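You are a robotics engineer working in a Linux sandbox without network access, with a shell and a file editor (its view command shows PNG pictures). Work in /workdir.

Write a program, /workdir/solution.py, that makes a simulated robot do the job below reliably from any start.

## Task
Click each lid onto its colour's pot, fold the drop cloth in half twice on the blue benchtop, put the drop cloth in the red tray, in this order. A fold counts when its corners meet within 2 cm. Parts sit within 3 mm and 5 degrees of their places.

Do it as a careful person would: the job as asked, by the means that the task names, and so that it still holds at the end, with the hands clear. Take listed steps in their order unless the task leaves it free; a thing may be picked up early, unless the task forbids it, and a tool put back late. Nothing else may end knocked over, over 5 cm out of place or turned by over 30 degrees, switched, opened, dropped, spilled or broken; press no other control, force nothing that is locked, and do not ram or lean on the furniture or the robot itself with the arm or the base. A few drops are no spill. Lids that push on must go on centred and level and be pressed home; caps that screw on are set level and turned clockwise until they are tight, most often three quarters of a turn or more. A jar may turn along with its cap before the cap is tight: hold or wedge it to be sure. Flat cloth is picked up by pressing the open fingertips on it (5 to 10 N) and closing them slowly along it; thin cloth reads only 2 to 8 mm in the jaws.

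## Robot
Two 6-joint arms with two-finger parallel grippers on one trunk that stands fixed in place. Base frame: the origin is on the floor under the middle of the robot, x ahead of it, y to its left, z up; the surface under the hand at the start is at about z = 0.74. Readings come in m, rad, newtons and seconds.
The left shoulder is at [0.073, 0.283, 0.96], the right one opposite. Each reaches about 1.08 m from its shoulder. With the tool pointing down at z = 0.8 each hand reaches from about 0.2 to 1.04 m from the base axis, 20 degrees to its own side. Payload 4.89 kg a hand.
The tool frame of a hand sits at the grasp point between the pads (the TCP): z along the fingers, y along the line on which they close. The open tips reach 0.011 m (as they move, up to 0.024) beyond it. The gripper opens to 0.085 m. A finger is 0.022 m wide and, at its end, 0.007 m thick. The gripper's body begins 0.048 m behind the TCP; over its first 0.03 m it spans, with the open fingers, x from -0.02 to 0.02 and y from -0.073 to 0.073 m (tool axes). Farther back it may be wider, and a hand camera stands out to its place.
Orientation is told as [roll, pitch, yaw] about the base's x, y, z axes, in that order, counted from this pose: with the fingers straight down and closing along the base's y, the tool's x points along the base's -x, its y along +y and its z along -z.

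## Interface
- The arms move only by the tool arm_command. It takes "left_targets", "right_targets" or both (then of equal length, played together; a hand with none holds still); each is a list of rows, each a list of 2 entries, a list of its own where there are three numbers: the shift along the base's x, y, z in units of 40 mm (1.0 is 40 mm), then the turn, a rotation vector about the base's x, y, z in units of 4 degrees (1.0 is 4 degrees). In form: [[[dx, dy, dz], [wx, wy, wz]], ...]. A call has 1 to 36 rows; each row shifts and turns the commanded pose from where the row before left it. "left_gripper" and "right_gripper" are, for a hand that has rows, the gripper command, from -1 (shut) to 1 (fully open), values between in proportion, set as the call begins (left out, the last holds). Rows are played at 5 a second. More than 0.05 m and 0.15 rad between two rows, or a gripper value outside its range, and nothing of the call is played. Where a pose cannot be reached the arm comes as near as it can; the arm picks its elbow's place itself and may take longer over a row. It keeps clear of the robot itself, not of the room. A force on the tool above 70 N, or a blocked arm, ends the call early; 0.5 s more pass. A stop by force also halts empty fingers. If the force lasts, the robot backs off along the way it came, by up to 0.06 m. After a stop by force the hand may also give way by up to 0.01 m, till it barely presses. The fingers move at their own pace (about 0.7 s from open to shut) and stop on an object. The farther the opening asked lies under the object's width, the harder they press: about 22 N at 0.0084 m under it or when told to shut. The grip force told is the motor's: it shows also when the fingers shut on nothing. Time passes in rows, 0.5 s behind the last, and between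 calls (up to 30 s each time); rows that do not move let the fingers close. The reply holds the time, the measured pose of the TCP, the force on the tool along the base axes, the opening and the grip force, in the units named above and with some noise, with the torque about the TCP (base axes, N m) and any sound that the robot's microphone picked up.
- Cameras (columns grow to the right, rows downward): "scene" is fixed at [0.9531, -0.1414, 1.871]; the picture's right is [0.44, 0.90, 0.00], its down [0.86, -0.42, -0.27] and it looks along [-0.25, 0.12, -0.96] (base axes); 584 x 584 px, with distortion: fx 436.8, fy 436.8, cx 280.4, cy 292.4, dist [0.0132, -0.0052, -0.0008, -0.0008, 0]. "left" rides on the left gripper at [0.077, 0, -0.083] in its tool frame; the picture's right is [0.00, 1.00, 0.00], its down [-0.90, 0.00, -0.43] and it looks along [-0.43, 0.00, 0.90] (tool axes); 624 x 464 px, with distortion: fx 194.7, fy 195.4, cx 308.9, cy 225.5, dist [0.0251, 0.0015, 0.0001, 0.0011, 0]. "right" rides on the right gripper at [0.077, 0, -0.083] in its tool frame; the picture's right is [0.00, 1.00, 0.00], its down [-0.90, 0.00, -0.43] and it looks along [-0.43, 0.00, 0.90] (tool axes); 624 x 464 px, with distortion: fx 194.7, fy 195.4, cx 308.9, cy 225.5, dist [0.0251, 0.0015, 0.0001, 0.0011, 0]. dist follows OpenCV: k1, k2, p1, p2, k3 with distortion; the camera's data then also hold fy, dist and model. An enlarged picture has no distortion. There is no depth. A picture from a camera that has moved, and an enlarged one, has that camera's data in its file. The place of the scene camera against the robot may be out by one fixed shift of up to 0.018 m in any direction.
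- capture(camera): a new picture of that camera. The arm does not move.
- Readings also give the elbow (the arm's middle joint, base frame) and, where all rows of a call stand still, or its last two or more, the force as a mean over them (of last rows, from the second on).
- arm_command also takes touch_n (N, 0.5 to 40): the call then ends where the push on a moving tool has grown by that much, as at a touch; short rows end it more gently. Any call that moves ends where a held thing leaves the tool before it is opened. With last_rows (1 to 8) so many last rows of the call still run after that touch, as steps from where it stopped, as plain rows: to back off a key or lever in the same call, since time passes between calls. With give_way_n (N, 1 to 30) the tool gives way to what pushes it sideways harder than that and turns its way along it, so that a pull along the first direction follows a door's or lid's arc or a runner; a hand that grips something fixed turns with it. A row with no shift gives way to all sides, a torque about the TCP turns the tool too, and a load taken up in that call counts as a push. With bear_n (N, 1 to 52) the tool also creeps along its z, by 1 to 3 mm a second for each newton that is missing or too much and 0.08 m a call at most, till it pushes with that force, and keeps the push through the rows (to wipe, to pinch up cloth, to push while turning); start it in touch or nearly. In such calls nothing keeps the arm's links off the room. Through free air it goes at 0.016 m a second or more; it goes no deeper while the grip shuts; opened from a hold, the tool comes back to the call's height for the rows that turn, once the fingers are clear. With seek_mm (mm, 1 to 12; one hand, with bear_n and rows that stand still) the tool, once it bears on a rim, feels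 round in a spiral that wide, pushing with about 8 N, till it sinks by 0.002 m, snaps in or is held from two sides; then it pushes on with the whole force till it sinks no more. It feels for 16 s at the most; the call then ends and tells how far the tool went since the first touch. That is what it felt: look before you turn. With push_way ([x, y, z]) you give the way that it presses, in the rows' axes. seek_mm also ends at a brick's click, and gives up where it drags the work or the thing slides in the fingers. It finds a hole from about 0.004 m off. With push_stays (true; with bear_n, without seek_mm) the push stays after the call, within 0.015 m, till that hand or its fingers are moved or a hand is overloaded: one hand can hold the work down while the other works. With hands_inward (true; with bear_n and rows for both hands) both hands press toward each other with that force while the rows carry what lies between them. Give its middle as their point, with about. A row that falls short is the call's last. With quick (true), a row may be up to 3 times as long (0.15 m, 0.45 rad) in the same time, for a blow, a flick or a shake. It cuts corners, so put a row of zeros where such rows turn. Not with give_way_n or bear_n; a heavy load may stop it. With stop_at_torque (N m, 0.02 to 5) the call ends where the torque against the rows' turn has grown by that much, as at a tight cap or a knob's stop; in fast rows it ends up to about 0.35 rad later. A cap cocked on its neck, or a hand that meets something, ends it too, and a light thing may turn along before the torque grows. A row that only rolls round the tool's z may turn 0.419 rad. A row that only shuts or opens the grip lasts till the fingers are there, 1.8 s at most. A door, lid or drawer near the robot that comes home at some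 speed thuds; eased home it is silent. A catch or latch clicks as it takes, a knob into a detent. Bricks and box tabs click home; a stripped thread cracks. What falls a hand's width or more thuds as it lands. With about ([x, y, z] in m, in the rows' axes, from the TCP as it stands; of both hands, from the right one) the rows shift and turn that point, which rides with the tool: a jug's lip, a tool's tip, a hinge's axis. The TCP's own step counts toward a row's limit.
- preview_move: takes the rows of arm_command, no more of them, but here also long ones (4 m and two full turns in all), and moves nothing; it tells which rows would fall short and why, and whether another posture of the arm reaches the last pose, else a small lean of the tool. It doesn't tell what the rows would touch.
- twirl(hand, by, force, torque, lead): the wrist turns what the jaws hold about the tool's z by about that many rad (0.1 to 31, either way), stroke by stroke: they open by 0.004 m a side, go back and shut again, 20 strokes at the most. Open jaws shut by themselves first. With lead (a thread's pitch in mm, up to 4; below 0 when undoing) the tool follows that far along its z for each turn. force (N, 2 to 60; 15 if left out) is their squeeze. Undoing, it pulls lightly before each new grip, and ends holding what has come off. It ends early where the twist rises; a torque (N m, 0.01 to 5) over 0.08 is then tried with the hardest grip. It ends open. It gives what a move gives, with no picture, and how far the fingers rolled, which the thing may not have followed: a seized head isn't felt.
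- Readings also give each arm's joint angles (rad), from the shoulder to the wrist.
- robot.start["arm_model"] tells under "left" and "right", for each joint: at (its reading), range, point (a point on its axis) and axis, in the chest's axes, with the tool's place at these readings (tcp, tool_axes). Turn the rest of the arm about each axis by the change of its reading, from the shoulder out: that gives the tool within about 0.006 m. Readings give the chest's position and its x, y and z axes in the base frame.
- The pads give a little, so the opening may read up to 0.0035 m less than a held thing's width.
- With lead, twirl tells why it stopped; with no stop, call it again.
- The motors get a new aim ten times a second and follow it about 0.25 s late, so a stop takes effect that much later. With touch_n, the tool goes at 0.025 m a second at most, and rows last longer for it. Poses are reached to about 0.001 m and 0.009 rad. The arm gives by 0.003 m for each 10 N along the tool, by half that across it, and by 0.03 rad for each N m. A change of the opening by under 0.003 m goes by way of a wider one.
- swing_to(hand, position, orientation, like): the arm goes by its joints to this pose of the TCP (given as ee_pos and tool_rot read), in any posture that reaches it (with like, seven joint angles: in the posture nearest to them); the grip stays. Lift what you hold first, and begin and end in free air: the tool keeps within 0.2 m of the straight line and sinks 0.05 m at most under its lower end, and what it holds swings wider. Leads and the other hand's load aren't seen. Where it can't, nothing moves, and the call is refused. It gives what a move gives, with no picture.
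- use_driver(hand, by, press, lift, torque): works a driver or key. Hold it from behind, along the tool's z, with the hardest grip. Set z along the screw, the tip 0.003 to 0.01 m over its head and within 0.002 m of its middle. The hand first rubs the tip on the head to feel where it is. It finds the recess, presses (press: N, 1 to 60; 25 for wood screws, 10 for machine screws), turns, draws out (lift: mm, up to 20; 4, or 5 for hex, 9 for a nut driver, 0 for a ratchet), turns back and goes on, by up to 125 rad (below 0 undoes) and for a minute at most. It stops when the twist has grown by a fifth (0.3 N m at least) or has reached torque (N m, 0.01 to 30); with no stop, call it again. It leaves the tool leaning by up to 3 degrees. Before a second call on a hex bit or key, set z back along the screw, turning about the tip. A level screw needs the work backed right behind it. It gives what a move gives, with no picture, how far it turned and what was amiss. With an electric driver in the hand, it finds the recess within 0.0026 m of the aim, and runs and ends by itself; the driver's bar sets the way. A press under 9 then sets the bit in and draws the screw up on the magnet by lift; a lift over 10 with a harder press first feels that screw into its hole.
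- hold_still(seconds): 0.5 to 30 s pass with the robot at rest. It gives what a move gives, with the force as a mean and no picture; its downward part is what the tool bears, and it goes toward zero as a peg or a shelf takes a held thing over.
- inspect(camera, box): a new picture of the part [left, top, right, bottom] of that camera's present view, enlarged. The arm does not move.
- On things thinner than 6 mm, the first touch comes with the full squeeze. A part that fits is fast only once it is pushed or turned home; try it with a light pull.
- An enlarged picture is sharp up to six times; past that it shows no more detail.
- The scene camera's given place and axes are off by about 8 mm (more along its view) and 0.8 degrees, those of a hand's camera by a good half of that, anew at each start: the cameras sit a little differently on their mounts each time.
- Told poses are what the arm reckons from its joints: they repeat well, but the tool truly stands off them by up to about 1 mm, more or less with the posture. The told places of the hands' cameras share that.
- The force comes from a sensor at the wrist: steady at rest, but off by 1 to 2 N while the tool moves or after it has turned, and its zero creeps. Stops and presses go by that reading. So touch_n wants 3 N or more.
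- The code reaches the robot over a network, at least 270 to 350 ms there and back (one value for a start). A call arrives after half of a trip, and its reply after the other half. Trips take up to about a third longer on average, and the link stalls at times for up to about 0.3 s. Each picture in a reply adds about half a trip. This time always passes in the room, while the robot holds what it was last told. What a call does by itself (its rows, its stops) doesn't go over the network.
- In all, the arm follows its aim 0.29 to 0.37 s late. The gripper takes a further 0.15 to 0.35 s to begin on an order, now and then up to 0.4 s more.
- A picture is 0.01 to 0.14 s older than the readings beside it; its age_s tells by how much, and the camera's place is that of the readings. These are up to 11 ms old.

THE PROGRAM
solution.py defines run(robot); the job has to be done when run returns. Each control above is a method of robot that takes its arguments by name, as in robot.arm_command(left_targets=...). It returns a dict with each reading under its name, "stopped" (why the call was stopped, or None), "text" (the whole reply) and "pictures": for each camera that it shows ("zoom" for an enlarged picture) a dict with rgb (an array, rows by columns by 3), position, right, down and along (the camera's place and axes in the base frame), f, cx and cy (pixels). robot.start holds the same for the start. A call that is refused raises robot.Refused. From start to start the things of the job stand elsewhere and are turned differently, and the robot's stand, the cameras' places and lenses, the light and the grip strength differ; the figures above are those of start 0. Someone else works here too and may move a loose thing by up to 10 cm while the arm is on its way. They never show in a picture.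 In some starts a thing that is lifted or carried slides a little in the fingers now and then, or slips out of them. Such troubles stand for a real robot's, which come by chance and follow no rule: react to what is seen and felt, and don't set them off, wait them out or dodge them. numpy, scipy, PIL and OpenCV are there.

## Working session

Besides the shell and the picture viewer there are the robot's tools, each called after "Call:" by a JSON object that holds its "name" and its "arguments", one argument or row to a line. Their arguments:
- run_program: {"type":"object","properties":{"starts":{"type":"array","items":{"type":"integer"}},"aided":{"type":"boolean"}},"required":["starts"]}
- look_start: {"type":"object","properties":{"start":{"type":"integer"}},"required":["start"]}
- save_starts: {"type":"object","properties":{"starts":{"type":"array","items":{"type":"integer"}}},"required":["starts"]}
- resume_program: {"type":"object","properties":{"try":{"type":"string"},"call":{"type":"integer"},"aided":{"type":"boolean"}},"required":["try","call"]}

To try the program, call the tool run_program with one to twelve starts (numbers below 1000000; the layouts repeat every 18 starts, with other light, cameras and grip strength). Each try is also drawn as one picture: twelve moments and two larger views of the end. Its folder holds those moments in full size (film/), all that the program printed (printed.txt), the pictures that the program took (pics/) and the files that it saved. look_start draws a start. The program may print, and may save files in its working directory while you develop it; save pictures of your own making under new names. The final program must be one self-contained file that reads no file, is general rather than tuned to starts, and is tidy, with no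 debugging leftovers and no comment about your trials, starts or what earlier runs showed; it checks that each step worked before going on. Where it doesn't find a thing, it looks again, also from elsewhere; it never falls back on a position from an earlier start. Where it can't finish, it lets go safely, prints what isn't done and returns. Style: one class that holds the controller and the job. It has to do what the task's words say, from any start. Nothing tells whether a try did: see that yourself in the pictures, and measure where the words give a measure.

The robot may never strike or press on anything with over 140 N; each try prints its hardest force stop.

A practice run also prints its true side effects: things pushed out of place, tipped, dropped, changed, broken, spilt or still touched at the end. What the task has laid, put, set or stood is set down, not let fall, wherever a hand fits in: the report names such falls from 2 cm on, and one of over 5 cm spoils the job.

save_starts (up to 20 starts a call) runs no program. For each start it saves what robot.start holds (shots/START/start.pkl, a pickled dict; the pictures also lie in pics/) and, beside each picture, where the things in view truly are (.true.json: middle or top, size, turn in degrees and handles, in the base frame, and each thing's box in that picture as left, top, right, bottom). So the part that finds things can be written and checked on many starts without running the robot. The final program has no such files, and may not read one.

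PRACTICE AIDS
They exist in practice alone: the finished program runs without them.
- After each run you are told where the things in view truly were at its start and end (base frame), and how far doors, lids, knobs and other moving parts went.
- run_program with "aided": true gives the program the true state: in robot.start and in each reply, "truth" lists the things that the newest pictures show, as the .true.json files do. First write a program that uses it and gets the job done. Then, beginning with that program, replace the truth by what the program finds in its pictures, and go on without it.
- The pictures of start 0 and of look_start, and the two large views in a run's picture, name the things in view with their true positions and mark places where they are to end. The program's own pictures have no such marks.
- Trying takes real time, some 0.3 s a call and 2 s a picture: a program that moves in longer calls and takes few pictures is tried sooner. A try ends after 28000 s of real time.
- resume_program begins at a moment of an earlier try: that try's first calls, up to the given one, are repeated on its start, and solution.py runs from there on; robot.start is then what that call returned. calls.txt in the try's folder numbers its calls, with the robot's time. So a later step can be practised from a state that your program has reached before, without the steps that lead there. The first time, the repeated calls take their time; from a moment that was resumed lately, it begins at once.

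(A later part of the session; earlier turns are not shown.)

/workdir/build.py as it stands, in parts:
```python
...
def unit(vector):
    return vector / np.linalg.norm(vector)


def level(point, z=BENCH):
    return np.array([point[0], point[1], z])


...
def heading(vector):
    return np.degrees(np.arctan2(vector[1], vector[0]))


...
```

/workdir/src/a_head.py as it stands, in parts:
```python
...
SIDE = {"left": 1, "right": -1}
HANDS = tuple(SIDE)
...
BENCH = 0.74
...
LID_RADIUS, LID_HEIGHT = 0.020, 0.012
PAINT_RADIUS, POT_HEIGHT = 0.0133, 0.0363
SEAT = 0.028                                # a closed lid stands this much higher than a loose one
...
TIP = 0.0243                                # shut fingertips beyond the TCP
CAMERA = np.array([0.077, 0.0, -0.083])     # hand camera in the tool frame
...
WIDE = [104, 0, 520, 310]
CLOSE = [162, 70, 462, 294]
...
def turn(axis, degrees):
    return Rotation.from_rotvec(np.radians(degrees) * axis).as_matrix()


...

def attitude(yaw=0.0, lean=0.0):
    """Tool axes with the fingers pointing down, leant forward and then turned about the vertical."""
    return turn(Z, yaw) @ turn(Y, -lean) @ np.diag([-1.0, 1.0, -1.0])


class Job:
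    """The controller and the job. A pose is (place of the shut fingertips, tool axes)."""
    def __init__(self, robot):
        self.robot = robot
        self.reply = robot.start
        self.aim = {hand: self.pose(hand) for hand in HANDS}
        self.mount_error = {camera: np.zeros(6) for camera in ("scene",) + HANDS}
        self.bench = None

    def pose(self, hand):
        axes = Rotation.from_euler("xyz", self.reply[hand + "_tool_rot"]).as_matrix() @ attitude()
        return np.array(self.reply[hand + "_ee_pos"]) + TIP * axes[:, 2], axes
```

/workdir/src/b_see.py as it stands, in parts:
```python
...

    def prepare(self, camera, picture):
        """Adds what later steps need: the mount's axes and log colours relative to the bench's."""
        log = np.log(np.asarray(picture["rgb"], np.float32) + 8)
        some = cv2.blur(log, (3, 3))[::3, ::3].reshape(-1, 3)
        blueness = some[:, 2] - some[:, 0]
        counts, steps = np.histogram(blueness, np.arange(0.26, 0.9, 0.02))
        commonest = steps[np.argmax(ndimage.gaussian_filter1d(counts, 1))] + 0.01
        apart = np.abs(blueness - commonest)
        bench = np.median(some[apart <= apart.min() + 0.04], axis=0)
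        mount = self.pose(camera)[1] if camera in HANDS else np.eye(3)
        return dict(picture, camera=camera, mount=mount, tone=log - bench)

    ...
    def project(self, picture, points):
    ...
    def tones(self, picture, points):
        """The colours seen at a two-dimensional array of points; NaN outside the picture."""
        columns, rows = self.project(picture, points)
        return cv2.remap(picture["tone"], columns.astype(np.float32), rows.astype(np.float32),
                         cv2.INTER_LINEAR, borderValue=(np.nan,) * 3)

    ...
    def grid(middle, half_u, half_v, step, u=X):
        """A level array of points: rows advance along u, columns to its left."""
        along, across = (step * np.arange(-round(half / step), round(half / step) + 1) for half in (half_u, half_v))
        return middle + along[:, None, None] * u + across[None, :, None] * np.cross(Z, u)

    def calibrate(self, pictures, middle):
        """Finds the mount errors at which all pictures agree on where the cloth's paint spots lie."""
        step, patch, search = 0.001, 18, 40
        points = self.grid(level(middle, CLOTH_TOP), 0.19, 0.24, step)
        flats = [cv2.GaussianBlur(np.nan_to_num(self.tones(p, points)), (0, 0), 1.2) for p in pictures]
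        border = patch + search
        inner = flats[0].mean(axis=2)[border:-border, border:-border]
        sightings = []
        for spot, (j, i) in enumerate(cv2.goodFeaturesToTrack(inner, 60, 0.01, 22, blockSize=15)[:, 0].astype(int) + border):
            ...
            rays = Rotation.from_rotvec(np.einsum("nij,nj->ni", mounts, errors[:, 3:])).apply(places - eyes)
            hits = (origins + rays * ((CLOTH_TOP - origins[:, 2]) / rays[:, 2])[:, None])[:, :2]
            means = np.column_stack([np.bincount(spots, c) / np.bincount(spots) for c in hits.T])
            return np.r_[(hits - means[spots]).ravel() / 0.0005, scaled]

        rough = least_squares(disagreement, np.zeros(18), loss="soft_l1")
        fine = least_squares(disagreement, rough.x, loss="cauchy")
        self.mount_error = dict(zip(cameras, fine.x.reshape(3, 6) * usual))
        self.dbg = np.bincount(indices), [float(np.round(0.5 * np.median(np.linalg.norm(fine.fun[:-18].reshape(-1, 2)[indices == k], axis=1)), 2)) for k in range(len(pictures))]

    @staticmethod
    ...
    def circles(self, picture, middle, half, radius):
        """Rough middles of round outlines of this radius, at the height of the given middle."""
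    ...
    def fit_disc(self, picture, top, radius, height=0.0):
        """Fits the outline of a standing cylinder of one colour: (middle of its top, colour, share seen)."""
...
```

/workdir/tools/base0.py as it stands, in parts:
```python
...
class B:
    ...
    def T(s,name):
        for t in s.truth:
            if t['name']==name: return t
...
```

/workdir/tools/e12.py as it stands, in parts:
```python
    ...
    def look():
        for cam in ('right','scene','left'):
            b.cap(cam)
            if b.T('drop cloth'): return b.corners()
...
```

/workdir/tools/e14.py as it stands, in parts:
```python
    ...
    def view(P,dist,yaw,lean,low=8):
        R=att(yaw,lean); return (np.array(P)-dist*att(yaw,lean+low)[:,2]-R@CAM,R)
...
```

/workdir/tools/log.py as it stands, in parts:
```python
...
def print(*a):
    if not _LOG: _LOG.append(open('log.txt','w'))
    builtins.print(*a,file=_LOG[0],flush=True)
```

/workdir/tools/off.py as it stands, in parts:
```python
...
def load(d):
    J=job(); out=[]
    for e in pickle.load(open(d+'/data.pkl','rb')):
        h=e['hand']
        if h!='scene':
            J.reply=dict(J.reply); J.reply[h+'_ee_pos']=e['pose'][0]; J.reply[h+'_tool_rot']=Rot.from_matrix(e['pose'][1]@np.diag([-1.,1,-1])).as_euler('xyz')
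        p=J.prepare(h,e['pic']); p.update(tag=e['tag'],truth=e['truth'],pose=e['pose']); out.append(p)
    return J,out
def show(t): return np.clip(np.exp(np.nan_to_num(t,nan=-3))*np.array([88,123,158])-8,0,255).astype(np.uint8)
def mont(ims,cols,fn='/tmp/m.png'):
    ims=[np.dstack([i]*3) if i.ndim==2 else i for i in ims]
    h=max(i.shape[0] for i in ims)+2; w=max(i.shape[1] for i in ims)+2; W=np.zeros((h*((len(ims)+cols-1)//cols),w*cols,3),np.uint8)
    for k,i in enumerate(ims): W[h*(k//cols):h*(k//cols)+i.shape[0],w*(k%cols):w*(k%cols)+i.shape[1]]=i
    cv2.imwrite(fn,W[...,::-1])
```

View /tmp/m.png

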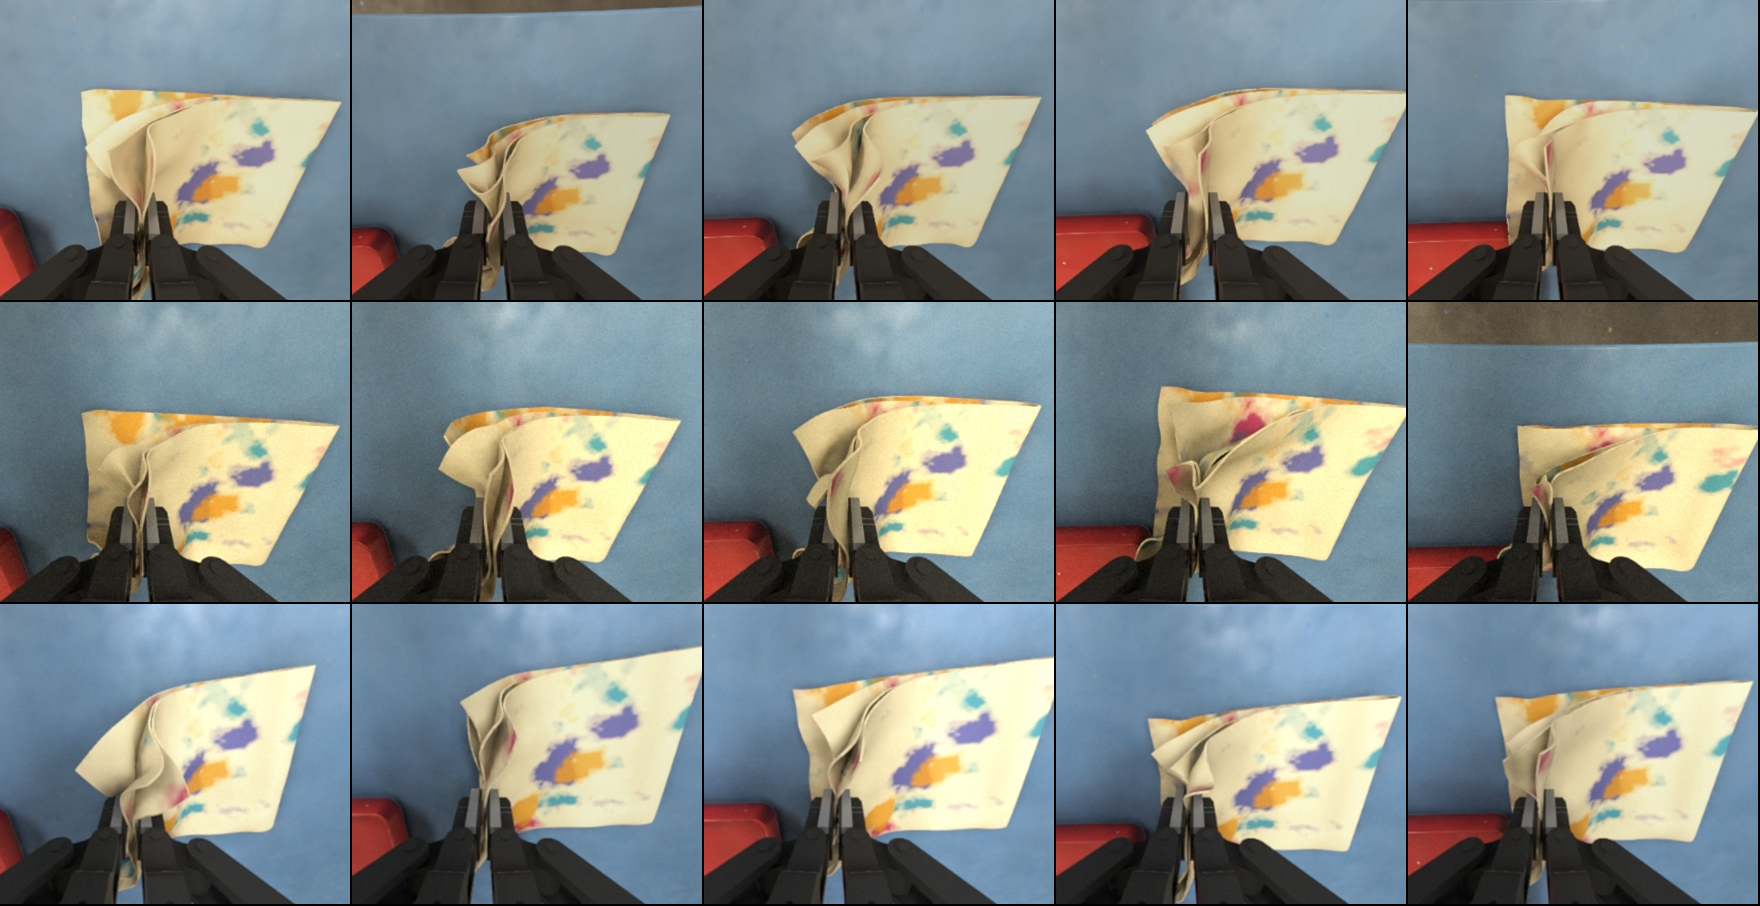

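```bash
cd /workdir; cat >> src/b_see.py <<'E'
    # ------------------------------------------------------------------ finding bench, cloth and tray

    def surfaces(self, picture, points):
        """Masks that tell what is seen at the points."""
        tone = cv2.GaussianBlur(self.tones(picture, points), (3, 3), 0)
        light, warm, red = tone.mean(axis=2), tone[..., 0] - tone[..., 2], tone[..., 0] - tone[..., 1]
        tinge = red - 0.52 * warm               # zero from the bench's blue through its glare to white
        bench = (np.abs(tinge) < 0.06) & (warm > -0.15) & (warm < 0.38) & (light > -0.9)
        tray = (red > 0.85) & (red > 0.72 * warm) & (light < 0.25)
        cream = (light > 0.05) & (warm > 0.55) & (tinge < -0.02) & (np.abs(red - 0.33) < 0.15)
        paint = (light > -0.3) & (np.abs(tinge) > 0.06) & ~tray
        return {"bench": bench, "tray": tray, "cream": cream, "cloth": cream | paint, "seen": np.isfinite(light)}

    @staticmethod
    def box(mask, points, least_area):
        """The rectangle round a mask's main parts (near right, near left, far left, far right), or None."""
        labels, count = ndimage.label(ndimage.binary_opening(mask, np.ones((3, 3))))
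        areas = np.bincount(labels.ravel())[1:] * np.sum((points[1, 0] - points[0, 0]) ** 2)
        if count == 0 or areas.max() < least_area:
            return None
        kept = points[np.isin(labels, 1 + np.flatnonzero(areas > 0.15 * areas.max()))]
        corners = cv2.boxPoints(cv2.minAreaRect(kept[:, :2].astype(np.float32)))
        order = np.argsort([-heading(c) for c in corners - corners.mean(axis=0)])
        corners = np.array([level(c) for c in corners[order]])
        return np.roll(corners, -np.argmax([unit(side)[1] for side in np.roll(corners, -1, axis=0) - corners]), axis=0)

    @staticmethod
    def frame(corners):
        """A four-sided outline's forward and leftward axes, its depth and its width."""
        across = corners[1] + corners[2] - corners[0] - corners[3]
        u = np.cross(unit(across), Z)
        return u, unit(across), (corners[2] + corners[3] - corners[0] - corners[1]) @ u / 2, np.linalg.norm(across) / 2

    def cloth_corner(self, picture, corner, way_a, way_b, span=0.015):
        """A corner from the two edges that run away from it along the given ways, or None."""
        for inward, along in ((way_a, way_b), (way_b, way_a), (way_a, way_b)):
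            points = self.grid(level(corner, CLOTH_TOP) + 0.04 * along, span + 0.005, 0.03, 0.001, -inward)
            share = self.surfaces(picture, points)["cloth"].mean(axis=1)
            edge = int(np.argmax(np.cumsum(share - 0.4)))
            if not 2 < edge < len(share) - 3:
                return None
            corner = corner - inward * 0.001 * (edge + 1 - len(share) // 2)
        return corner

    def find_bench(self, picture):
        points = self.grid(level([1.0, 0.0]), 0.7, 1.1, 0.004)
        return self.box(self.surfaces(picture, points)["bench"], points, 0.15)

    def find_cloth(self, picture):
        """The corners of the cloth, open or folded, if all of it is in view."""
        points = self.bench_grid(CLOTH_TOP)
        corners = self.box(self.surfaces(picture, points)["cream"], points, 0.008)
        if corners is None or not self.in_view(picture, corners):
            return None
        fine = [self.cloth_corner(picture, c, unit(corners[k - 1] - c), unit(corners[k - 3] - c))
                for k, c in enumerate(corners)]
        return np.array([c if f is None else f for c, f in zip(corners, fine)])

    def find_tray(self, picture):
        """The tray's corners. What looks red both at its foot and at its rim is its footprint."""
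        foot, rim = self.bench_grid(BENCH + 0.004), self.bench_grid(BENCH + TRAY_HEIGHT)
        corners = self.box(self.surfaces(picture, foot)["tray"] & self.surfaces(picture, rim)["tray"], foot, 0.006)
        if corners is None or np.abs(np.sort(self.frame(corners)[2:]) - np.sort(TRAY_SIZE)).max() > 0.02:
            return None
        return corners

    def bench_grid(self, z):
        u, _, depth, width = self.frame(self.bench)
        return self.grid(level(self.bench.mean(axis=0), z), depth / 2 + 0.02, width / 2 + 0.1, 0.002, u)

    def in_view(self, picture, corners):
        middle = corners.mean(axis=0)
        return bool(np.isfinite(self.tones(picture, middle + 1.02 * (corners - middle)[None])).all())

E
cat > /tmp/t.py <<'E'
from tools.off import *
import time
ims=[]
for d in sorted(glob.glob('runs/019*')):
    J,P=load(d); T=P[-1]['truth']; K=np.array(T['drop cloth']['centre'])
    J.calibrate([P[2]]+[p for p in P if p['tag']=='cal'],K); t=time.time()
    J.bench=J.find_bench(P[0]); b=np.array(T['blue benchtop']['top']); print(d[-3:],'bench',(J.bench-b)[:,:2].round(3).tolist())
    tc=np.array(T['drop cloth']['own_corners'])[[1,0,3,2]]
    for p in P:
        if p['tag'] in('scene','cloth','tray') or p is P[2]:
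            c=J.find_cloth(p); tr=J.find_tray(p)
            print('   ',p['tag'],None if c is None else (1000*(c-tc)[:,:2]).round().astype(int).tolist(),'tray',None if tr is None else ((1000*(tr.mean(0)-T['cloth tray']['top'])[:2]).round().tolist(),round(float(S.heading(J.frame(tr)[0])-90-T['cloth tray']['yaw']),1),np.round(J.frame(tr)[2:],3).tolist()))
            if p['tag']=='cloth' and len(ims)<8:
                g=J.grid(S.level(K+[0,-.07,0]),.22,.5,.0022); s=J.surfaces(p,g); ims+=[show(J.tones(p,g)),(np.dstack([s['tray']*255+s['cream']*255,s['cloth']*200,s['bench']*200])).astype(np.uint8)]
print(time.time()-t); mont(ims,4)
E
./py /tmp/t.py
```

```text
201 bench [[-0.357, -0.702], [-0.367, 0.702], [0.356, 0.707], [0.366, -0.697]]
    scene [[1, 0], [0, -3], [0, 1], [3, 1]] tray ([3.0, 0.0], 0.6, [0.28, 0.209])
    tile [[1, -1], [0, -2], [1, 1], [4, 0]] tray None
    cloth [[1, -1], [1, -1], [1, 2], [4, -1]] tray ([4.0, 4.0], 0.1, [0.276, 0.197])
    tray None tray ([1.0, 0.0], 0.5, [0.279, 0.209])
202 bench [[-0.364, -0.644], [-0.357, 0.695], [0.357, 0.691], [0.35, -0.647]]
    scene [[1, 3], [2, -4], [-1, -4], [-1, 1]] tray ([0.0, 3.0], -0.2, [0.277, 0.204])
    tile [[1, 2], [2, -2], [1, -3], [-1, 0]] tray None
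    cloth [[1, 2], [2, -1], [1, -2], [0, 0]] tray None
    tray None tray ([-0.0, 1.0], -0.3, [0.276, 0.208])
205 bench [[-0.355, -0.708], [-0.371, 0.7], [0.353, 0.709], [0.369, -0.699]]
    scene [[3, -1], [0, -4], [-2, 1], [5, 2]] tray ([5.0, -3.0], 0.3, [0.28, 0.206])
    tile [[2, -1], [-2, -2], [0, 2], [5, 1]] tray None
    cloth [[3, -2], [-1, -2], [1, 2], [6, 0]] tray None
    tray None tray ([1.0, -1.0], 0.3, [0.278, 0.209])
206 bench [[-0.368, -0.69], [-0.355, 0.711], [0.371, 0.704], [0.359, -0.696]]
    scene [[-1, 5], [2, 1], [3, -1], [-1, 1]] tray ([-4.0, 3.0], -0.5, [0.276, 0.204])
    tile [[-2, 3], [1, 1], [3, -1], [-2, -1]] tray None
    cloth [[-2, 3], [1, 1], [2, -1], [-2, -1]] tray None
    tray None tray ([-1.0, 1.0], -0.5, [0.276, 0.208])
208 bench [[-0.369, -0.704], [-0.362, 0.706], [0.367, 0.703], [0.361, -0.707]]
    scene [[1, 0], [3, -2], [4, -1], [4, 0]] tray ([2.0, -2.0], -0.6, [0.278, 0.205])
    tile [[0, -1], [1, 0], [4, 0], [2, -2]] tray None
    cloth [[-1, -2], [1, 0], [3, -1], [1, -3]] tray None
    tray None tray ([-0.0, -1.0], -0.6, [0.279, 0.209])
209 bench [[-0.37, -0.703], [-0.356, 0.709], [0.37, 0.702], [0.356, -0.71]]
    scene [[-2, 2], [1, -1], [2, -1], [1, -2]] tray ([-5.0, -3.0], -0.5, [0.28, 0.206])
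    tile [[-3, 1], [1, 2], [4, 0], [1, -3]] tray None
    cloth [[-3, 0], [1, 0], [2, -1], [0, -3]] tray None
    tray None tray ([-1.0, -0.0], -0.4, [0.278, 0.209])
211 bench [[-0.355, -0.68], [-0.365, 0.689], [0.35, 0.694], [0.36, -0.675]]
    scene [[2, 4], [3, -6], [-3, -3], [1, 4]] tray ([1.0, 5.0], -0.2, [0.274, 0.207])
    tile [[2, 2], [2, -5], [-1, -2], [1, 3]] tray None
    cloth [[3, 1], [2, -3], [0, 0], [3, 2]] tray None
    tray None tray ([0.0, 1.0], -0.2, [0.276, 0.207])
215 bench [[-0.356, -0.707], [-0.371, 0.702], [0.353, 0.709], [0.368, -0.699]]
    scene [[2, -2], [-1, -3], [0, 1], [4, 1]] tray ([5.0, -3.0], 1.6, [0.278, 0.206])
    tile [[2, -2], [-2, -1], [1, 3], [4, 1]] tray None
    cloth [[3, -2], [-1, -2], [1, 3], [6, 0]] tray None
    tray None tray ([1.0, -1.0], 1.6, [0.278, 0.21])
0.290757417678833
```

View /tmp/m.png

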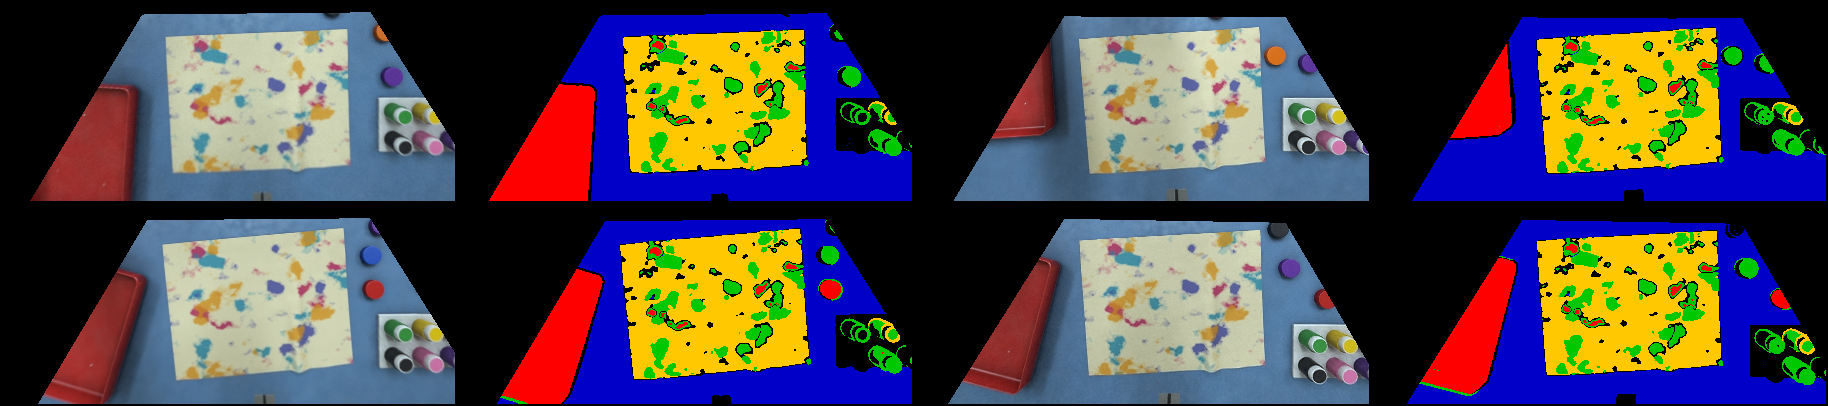

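```bash
cd /workdir; grep -rh -i "fall short\|would" runs/*/printed.txt runs/*/log.txt 2>/dev/null | cut -c1-420 | sort | uniq | head -5; grep -n -B1 -A4 preview tools/e*.py | head -30; grep -rh -i "reach" runs/002*/printed.txt | cut -c1-200 | head -5; grep -rh "left the tool" runs/*/log.txt runs/*/printed.txt | cut -c1-400 | head -3
```

```text
{'stopped': None, 'text': 'left hand would fall short: row 8, 9, 10 (row 8: joint 3 at its end (1 is at the shoulder); short by 0.042 m and 0.0 rad; no clear posture reaches the last pose from here)', 'left hand would fall short': 'row 8, 9, 10 (row 8: joint 3 at its end (1 is at the shoulder); short by 0.042 m and 0.0 rad; no clear posture reaches the last pose from here)', 'truth': [{'name': 'red pot lid', 'centre'
{'stopped': None, 'text': 'left hand would fall short: row 8, 9, 10 (row 8: joint 3 at its end (1 is at the shoulder); short by 0.042 m and 0.0 rad; no clear posture reaches the last pose from here)',
lift 11.8 ('left', [0.9284, 0.0981, 0.7692], [0.6, 0.1, -0.3], 0.0, 26.1) ('right', [0.934, -0.2764, 0.7685], [0.5, -0.2, 0.0], 0.002, 38.2) ['stopped in row 4 (left hand): the held thing left the tool; the commanded pose is now the measured one']
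lift 24.5 ('left', [0.9322, 0.1101, 0.7783], [2.0, 1.5, -1.9], 0.0016, 21.9) ('right', [0.9425, -0.2716, 0.7766], [0.7, 3.3, -1.3], 0.0, 15.9) ['stopped in row 4 (right hand): the held thing left the tool; the commanded pose is now the measured one']
lift 49.9 ('left', [0.8959, 0.1025, 0.7741], [1.0, 2.3, -2.1], 0.0021, 21.8) ('right', [0.8964, -0.2773, 0.7719], [0.9, 3.1, -1.5], 0.0, 15.4) ['stopped in row 4 (right hand): the held thing left the tool; the commanded pose is now the measured one']
```

```bash
cd /workdir; f=$(grep -rl "would fall short" runs/*/printed.txt | head -1); grep -h "^{'stopped'" $f | cut -c1-200; grep -n preview $(dirname $f)/solution.py
```

```text
{'stopped': None, 'text': 'left hand would fall short: row 8, 9, 10 (row 8: joint 3 at its end (1 is at the shoulder); short by 0.042 m and 0.0 rad; no clear posture reaches the last pose from here)',
29:    r=robot.preview_move(left_targets=[[[1,0,0],[0,0,0]]]*10)
```

```bash
cd /workdir; python3 - <<'E'
s=open('src/b_see.py').read()
s=s.replace('''        self.dbg = np.bincount(indices), [float(np.round(0.5 * np.median(np.linalg.norm(fine.fun[:-18].reshape(-1, 2)[indices == k], axis=1)), 2)) for k in range(len(pictures))]
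''','''        agreeing = np.linalg.norm(fine.fun[:-18].reshape(-1, 2), axis=1) < 2
        return np.bincount(indices[agreeing], minlength=len(pictures)).min() >= 8
''')
s=s.replace("def calibrate(self, pictures, middle):","def fit_mounts(self, pictures, middle):")
s=s.replace('''        paint = (light > -0.3) & (np.abs(tinge) > 0.06) & ~tray
        return {"bench": bench, "tray": tray, "cream": cream, "cloth": cream | paint, "seen": np.isfinite(light)}''','''        paint = (light > -0.3) & (np.abs(tinge) > 0.06) | (light > 0.1) & (warm > 0.64)
        return {"bench": bench, "tray": tray, "cream": cream, "cloth": cream | paint & ~tray}''')
s=s.replace('''    def prepare(self, camera, picture):''','''    def look(self, camera, part=None):
        if part is None:
            return self.prepare(camera, self.robot.capture(camera=camera)["pictures"][camera])
        return self.prepare(camera, self.robot.inspect(camera=camera, box=part)["pictures"]["zoom"])

    def look_from_above(self, middle, half):
        """The scene camera's enlarged picture of a square of the bench."""
        whole = dict(self.robot.start["pictures"]["scene"], camera="scene", mount=np.eye(3))
        columns, rows = self.project(whole, self.grid(level(middle), half, half, half))
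        size = np.array(np.shape(whole["rgb"])[1::-1])
        first = np.clip([columns.min(), rows.min()], 0, size - 100)
        last = np.clip([columns.max(), rows.max()], 100, size)
        return self.look("scene", [int(side) for side in (*first, *last)])

    def look_by_hand(self, hand, target, distance, yaw=0.0):
        """Brings the hand's camera before the target, with the fingers shut and out of the way."""
        def pose(lean):
            axes = attitude(yaw, lean)
            return level(target) - distance * attitude(yaw, lean + 8)[:, 2] + axes @ (TIP * Z - CAMERA), axes

        self.travel({hand: pose(self.least_lean(hand, pose, (12, 22, 32)))}, 0.0)
        return self.look(hand, WIDE)

    def prepare(self, camera, picture):''')
open('src/b_see.py','w').write(s)
s=open('src/a_head.py').read()
s=s.replace('''    def pose(self, hand):
        axes = Rotation.from_euler("xyz", self.reply[hand + "_tool_rot"]).as_matrix() @ attitude()
        return np.array(self.reply[hand + "_ee_pos"]) + TIP * axes[:, 2], axes

''','')
s=s.replace("        self.bench = None\n","        self.bench = self.cloth = self.tray = None      # corners: near right, near left, far left, far right\n        self.pots = []\n")
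open('src/a_head.py','w').write(s)
E
cat > src/a_move.py <<'E'
    # ------------------------------------------------------------------ moving

    def pose(self, hand):
        axes = Rotation.from_euler("xyz", self.reply[hand + "_tool_rot"]).as_matrix() @ attitude()
        return np.array(self.reply[hand + "_ee_pos"]) + TIP * axes[:, 2], axes

    def opening(self, hand):
        return self.reply[hand + "_opening"]

    @staticmethod
    def change(start, end):
        """The TCP's shift (m) and turn (rad) from one pose to another."""
        return (end[0] - start[0] - TIP * (end[1][:, 2] - start[1][:, 2]),
                Rotation.from_matrix(end[1] @ start[1].T).as_rotvec())

    def row(self, start, end):
        shift, twist = self.change(start, end)
        return [(shift / 0.04).tolist(), (np.degrees(twist) / 4).tolist()]

    def stands_at(self, hand, pose):
        shift, twist = self.change(self.pose(hand), pose)
        return np.linalg.norm(shift) < 0.002 and np.linalg.norm(twist) < 0.02

    def play(self, paths, opening=None, **options):
        """Plays an equally long list of poses for each hand. False if the robot cut it short."""
        for first in range(0, max(map(len, paths.values())), 36):
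            call = dict(options)
            for hand, path in paths.items():
                poses = [self.aim[hand]] + path[first:first + 36]
                call[hand + "_targets"] = [self.row(*pair) for pair in zip(poses, poses[1:])]
                if opening is not None:
                    call[hand + "_gripper"] = float(opening / 0.0425 - 1)
            self.reply = self.robot.arm_command(**call)
            cut = bool(self.reply["stopped"]) or "out of reach" in self.reply["text"]
            for hand, path in paths.items():
                last = path[first:first + 36][-1]
                self.aim[hand] = last if not cut and self.stands_at(hand, last) else self.pose(hand)
            if cut:
                return False
        return True

    def move(self, *waypoints, opening=None, step=0.04, rest=0, **options):
        """Goes straight from waypoint to waypoint (each a pose by hand), at most a step in each row."""
        paths = {hand: [self.aim[hand]] for hand in waypoints[0]}
        for waypoint in waypoints:
            changes = {hand: self.change(path[-1], waypoint[hand]) for hand, path in paths.items()}
            rows = 1 + int(max(max(np.linalg.norm(shift) / step, np.linalg.norm(twist) / 0.13)
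                               for shift, twist in changes.values()))
            for hand, path in paths.items():
                place, axes = path[-1]
                path += [(place + part * (waypoint[hand][0] - place),
                          Rotation.from_rotvec(part * changes[hand][1]).as_matrix() @ axes)
                         for part in np.arange(1, rows + 1) / rows]
        return self.play({hand: path[1:] + path[-1:] * rest for hand, path in paths.items()}, opening, **options)

    def shifted(self, hands, shift):
        return {hand: (self.aim[hand][0] + shift, self.aim[hand][1]) for hand in hands}

    def travel(self, poses, opening=None):
        """Moves through free air, above everything on the bench, and comes to rest."""
        def raised(some):
            return {hand: (level(some[hand][0], max(some[hand][0][2], BENCH + 0.06)), some[hand][1]) for hand in poses}

        arrived = self.move(raised(self.aim), raised(poses), poses, opening=opening, rest=1)
        if arrived and not all(self.stands_at(hand, pose) for hand, pose in poses.items()):
            arrived = self.move(poses, rest=1)
        return arrived

    def park(self, *hands):
        """Takes the hands out of the scene camera's view of the bench."""
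        poses = {hand: (np.array([0.42, 0.55 * SIDE[hand], 1.0]), attitude()) for hand in hands}
        poses = {hand: pose for hand, pose in poses.items() if not self.stands_at(hand, pose)}
        if poses:
            self.travel(poses)

    def reaches(self, hand, pose):
        """Whether the arm gets there with a little to spare."""
        farther = pose[0] + 0.012 * X, pose[1]
        reply = self.robot.preview_move(**{hand + "_targets": [self.row(self.aim[hand], farther)]})
        return hand + " hand would fall short" not in reply["text"]

    def least_lean(self, hand, pose_at, leans):
        return next((lean for lean in leans[:-1] if self.reaches(hand, pose_at(lean))), leans[-1])

E
cat > src/c_lids.py <<'E'
    # ------------------------------------------------------------------ getting to know the bench

    def search(self, find, what, hand, guess):
        """Looks where a thing should be, then from above, then along the bench."""
        if guess is not None:
            found = find(self.look_by_hand(hand, guess.mean(axis=0), 0.36))
            if found is not None:
                return found
        self.park(*HANDS)
        found = find(self.look("scene"))
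        for y in (-0.5, -0.25, 0.0, 0.25):
            if found is None:
                found = find(self.look_by_hand(hand, [0.8, y], 0.42, 60 * (y - 0.4 * SIDE[hand])))
        if found is None:
            raise RuntimeError(f"{what} is nowhere to be seen")
        return found

    def survey(self):
        """Finds bench, cloth and tray, and sets the three cameras right against the cloth's pattern."""
        self.bench = self.search(self.find_bench, "the bench", "right", None)
        self.cloth = self.search(self.find_cloth, "the cloth", "right", None)
        for _ in range(2):
            self.mount_error = {camera: np.zeros(6) for camera in self.mount_error}
            middle = self.cloth.mean(axis=0)
            self.park(*HANDS)
            pictures = [self.look_from_above(middle, 0.25)]
            for hand, side in SIDE.items():
                pictures += [self.look_by_hand(hand, middle - 0.02 * X + 0.07 * side * Y, distance, side * yaw)
                             for distance, yaw in ((0.27, 50), (0.17, -10), (0.27, -70))]
                self.park(hand)
            if self.fit_mounts(pictures, middle):
                whole = self.look("scene")
                self.bench, self.tray = self.find_bench(whole), self.find_tray(whole)
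                self.cloth = self.search(self.find_cloth, "the cloth", "right", None)
                return
            self.cloth = self.search(self.find_cloth, "the cloth", "right", None)
        raise RuntimeError("the cameras do not agree on where the cloth lies")

    # ------------------------------------------------------------------ lids

    def discs(self, views, z, radius, height, least):
        """The round things of one kind in pictures of squares of the bench, the clearest first."""
        fits = [self.fit_disc(picture, rough, radius, height)
                for picture, middle in views for rough in self.circles(picture, level(middle, z), 0.28, radius)]
        found = []
        for place, hue, share in sorted(fits, key=lambda fit: -fit[2]):
            if share > least and all(np.linalg.norm(place - other["place"]) > 0.03 for other in found):
                found.append({"place": place, "hue": hue})
        return found

    def disc_near(self, picture, thing, radius, height):
        """The exact place of a lid or pot if it is still about where it was, else None."""
        for rough in self.circles(picture, thing["place"], 0.05, radius):
            place, hue, share = self.fit_disc(picture, rough, radius, height)
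            if share > 0.55 and alike(hue, thing["hue"]) and np.linalg.norm(place - thing["place"]) < 0.025:
                return place
        return None

    def find_lids_and_pots(self, by_hand):
        """Brings the list of pots up to date and pairs each open pot with the lid of its colour."""
        squares = [self.bench[0] + part * (self.bench[1] - self.bench[0]) + 0.24 * X for part in (0.8, 0.5)]
        if by_hand:
            views = [(self.look_by_hand("left", middle - 0.05 * X, 0.42), middle) for middle in squares]
        else:
            self.park(*HANDS)
            views = [(self.look_from_above(middle, 0.28), middle) for middle in squares]
        pots = [pot for pot in self.discs(views, BENCH + POT_HEIGHT, PAINT_RADIUS, 0.0, 0.6)
                if outside(self.cloth, pot["place"]) > 0]
        lids = [lid for lid in self.discs(views, BENCH + LID_HEIGHT, LID_RADIUS, LID_HEIGHT, 0.42)
                if all(np.linalg.norm(level(lid["place"]) - level(pot["place"])) > 0.03 for pot in pots)]
        pairs = []
        for seen in pots:
            pot = next((pot for pot in self.pots if alike(pot["hue"], seen["hue"])), None)
            if pot is None:
                pot = dict(seen, closed=False)
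                self.pots.append(pot)
            pot.update(place=seen["place"], closed=False)
            pairs += [(lid, pot) for lid in lids if alike(lid["hue"], pot["hue"])][:1]
        return pairs

    def free_yaw(self, lid, others):
        """The turn of the hand at which the open fingers keep clear of cloth, pots and other lids."""
        def merit(yaw):
            fingers = [level(lid["place"]) + turn(Z, yaw) @ [x, y, 0] for x in (-0.013, 0, 0.011) for y in (-0.036, 0.036)]
            rooms = [outside(self.cloth, finger) for finger in fingers]
            for things, radius in ((others, LID_RADIUS + 0.003), (self.pots, 0.045)):
                rooms += [np.linalg.norm(finger - level(thing["place"])) - radius for finger in fingers for thing in things]
            return min(*rooms, 0.012) - abs(yaw) * 3e-5

        return max(range(-90, 91, 10), key=merit)

    def close_pot(self, lid, pot, others):
        """Takes the lid to its pot and presses it on. False if things were not as seen or it did not click."""
        hand, yaw = "left", self.free_yaw(lid, others)
        beyond = pot["place"] + 0.033 * X
        lean = self.least_lean(hand, lambda lean: (beyond + 0.02 * Z, attitude(0, lean)), (12, 18, 24, 30))

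        def at(place, rise, yaw=0.0):
            """The pose that holds a lid level over this place, risen so far from the bench."""
            return {hand: (level(place, BENCH + 0.0005 + 0.011 * np.sin(np.radians(lean)) + rise), attitude(yaw, lean))}

        if not self.travel(at(lid["place"], 0.056, yaw), 0.054):
            return False
        home = self.disc_near(self.look(hand, CLOSE), lid, LID_RADIUS, LID_HEIGHT)
        if home is None:
            return False
        self.move(at(home, 0.03, yaw), step=0.015)
        if not self.move(at(home, 0.0, yaw), step=0.005, rest=1, touch_n=8):
            return False
        self.move(at(home, 0.0, yaw), opening=0.025)
        if not self.holds_lid(hand):
            self.move(self.shifted([hand], 0), opening=0.054)
            return False
        self.move(at(home, 0.046, yaw), at(beyond, 0.046), step=0.03, rest=1)
        mouth = self.disc_near(self.look(hand, CLOSE), pot, PAINT_RADIUS, 0.0) if self.holds_lid(hand) else None
        if mouth is not None:
            self.move(at(mouth, 0.045), step=0.02, rest=1)
            pot.update(place=mouth, closed=self.holds_lid(hand) and self.press_home(hand, at(mouth, SEAT - 0.008)))
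        if not pot["closed"] and self.holds_lid(hand):
            self.move(at(self.aim[hand][0], 0.048), step=0.02)
            self.move(at(home, 0.046, yaw), at(home, 0.025, yaw), step=0.03)
            self.move(at(home, 0.0, yaw), step=0.003, touch_n=4)
        self.move(self.shifted([hand], 0), opening=0.049)
        self.move(self.shifted([hand], 0.035 * Z), step=0.02)
        return pot["closed"]

    def holds_lid(self, hand):
        return abs(self.opening(hand) - 2 * LID_RADIUS) < 0.004

    def press_home(self, hand, below):
        """Touches down and presses. True if the lid clicked, or if it then holds against a light pull."""
        for step, force in ((0.002, 4), (0.001, 15)):
            self.move(below, step=step, touch_n=force)
            if "snap" in self.reply["text"]:
                return True
        return False

    def close_pots(self):
        fruitless = 0
        while fruitless < 6:
            pairs = self.find_lids_and_pots(by_hand=fruitless % 3 == 2)
            if self.pots and all(pot["closed"] for pot in self.pots):
                return
            fruitless += 1
            pairs.sort(key=lambda pair: pair[1]["place"][0])
            while pairs and self.close_pot(*pairs.pop(), [lid for lid, _ in pairs]):
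                fruitless = 0
        raise RuntimeError("a lid or its pot was not found, or the lid would not click on")

E
cat > src/z_run.py <<'E'
    # ------------------------------------------------------------------ the job

    def run(self):
        self.survey()
        self.close_pots()


def run(robot):
    Job(robot).run()
E
python3 - <<'E'
s=open('/workdir/src/a_head.py').read()
s=s.replace('''def attitude(''','''def outside(corners, point):
    """How far a point lies outside an outline on the bench; negative within it."""
    return -cv2.pointPolygonTest(corners[:, :2].astype(np.float32), (float(point[0]), float(point[1])), True)


def alike(hue, other):
    return np.linalg.norm(hue - other) < 0.24


def attitude(''')
open('/workdir/src/a_head.py','w').write(s)
E
cat > tools/dev.py <<'E'


# ---------------- development wrapper: logs calls and truth, never feeds the truth to the job
import time, pickle, traceback, os, json
_F=open('log.txt','w'); _T={}
def _log(*a): print(*a,file=_F,flush=True)
def _s(x):
    if isinstance(x,dict):
        if 'rgb' in x: return '<pic>'
        return {k:_s(v) for k,v in x.items() if k!='hue'}
    if isinstance(x,np.ndarray): return np.round(x[...,:2] if x.ndim==2 else x,4).tolist()
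    if isinstance(x,(list,tuple)): return [_s(v) for v in x]
    if isinstance(x,(float,np.floating)): return round(float(x),4)
    if isinstance(x,np.bool_): return bool(x)
    return x
class _Robot:
    def __init__(s,r): s.r=r; s.start=r.start; s.Refused=r.Refused; s.n=0; s.job=None
    def __getattr__(s,name):
        def call(**k):
            s.n+=1; r=getattr(s.r,name)(**k)
            if name in('capture','inspect'):
                fresh={t['name']:t for t in r.get('truth') or []}; _T.update(fresh)
                extra=''
                if 'drop cloth' in fresh and s.job.pots and all(p['closed'] for p in s.job.pots):
                    c=np.array(fresh['drop cloth']['own_corners']); extra='CLOTH %s top %s'%((1000*(c-[0,0,.74])).round().astype(int).tolist(),fresh['drop cloth']['top_z'])
                _log(s.n,name,k['camera'],extra)
            elif name=='preview_move':
                if 'fall short' in r['text'] or s.n<12: _log(s.n,'preview',r['text'][:110])
            else:
                H=[h for h in HANDS if h+'_targets' in k]
                ex=[l[:150] for l in r['text'].split('\n') if not l.startswith(('left_','right_','chest','clock'))]
                _log(s.n,r['clock'],{a:_s(b) for a,b in k.items() if not a.endswith(('targets','gripper','push_way'))} or '',*['%s n%d %s F%s op %.4f'%(h[0],len(k[h+'_targets']),r[h+'_ee_pos'],r[h+'_force'],r[h+'_opening']) for h in H],*ex,r['stopped'] if r['stopped'] and not any('stopped' in l for l in ex) else '')
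            return r
        return call
def _wrap(name):
    f=getattr(Job,name,None)
    if f is None: return
    def g(self,*a,**k):
        out=f(self,*a,**k); note=''
        if name=='disc_near' and out is not None:
            if a[3]>0: C=[np.array(t['centre']) for n,t in _T.items() if n.endswith('lid')]
            elif 'paint pot set' in _T: t=_T['paint pot set']; C=[t['centre']+turn(Z,t['yaw']+90)@[dx,dy,0] for dx in(-.03,.03) for dy in(-.09,-.03,.03,.09)]
            else: C=[]
            if C: note='ERR %s'%np.round(1000*min(((out-c)[:2] for c in C),key=np.linalg.norm),1).tolist()
        if name=='fit_mounts': pickle.dump(self.mount_error,open('mount.pkl','wb'))
        if name in('close_pots','fold_once','fold_again','survey'): pickle.dump({k:getattr(self,k) for k in self.__dict__ if k not in('robot','reply','aim')},open(name+'.pkl','wb')); note='call %d %s'%(self.robot.n,time.strftime('%H:%M:%S'))
        _log('=>',name,len(out) if name=='find_lids_and_pots' else _s(out),note); return out
    setattr(Job,name,g)
for _n in 'fit_mounts survey find_bench find_cloth find_tray find_lids_and_pots disc_near free_yaw close_pot close_pots fold_once fold_again put_in_tray strip_place pinch lifted_whole bare_share lower_edge'.split(): _wrap(_n)
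def run(robot):
    R=_Robot(robot); J=R.job=Job(R); _log('START',time.strftime('%H:%M:%S'))
    try: _main(J)
    except Exception: _log(traceback.format_exc()); print('crashed')
    _log('END',time.strftime('%H:%M:%S'))
def _main(J): J.run()
E
cat > mk <<'E'
#!/bin/bash
cd /workdir; cat src/[a-z]_*.py "$@" > solution.py; python3 -m py_compile solution.py && wc -l solution.py
E
chmod +x mk; ./mk tools/dev.py
```

```text
601 solution.py
```

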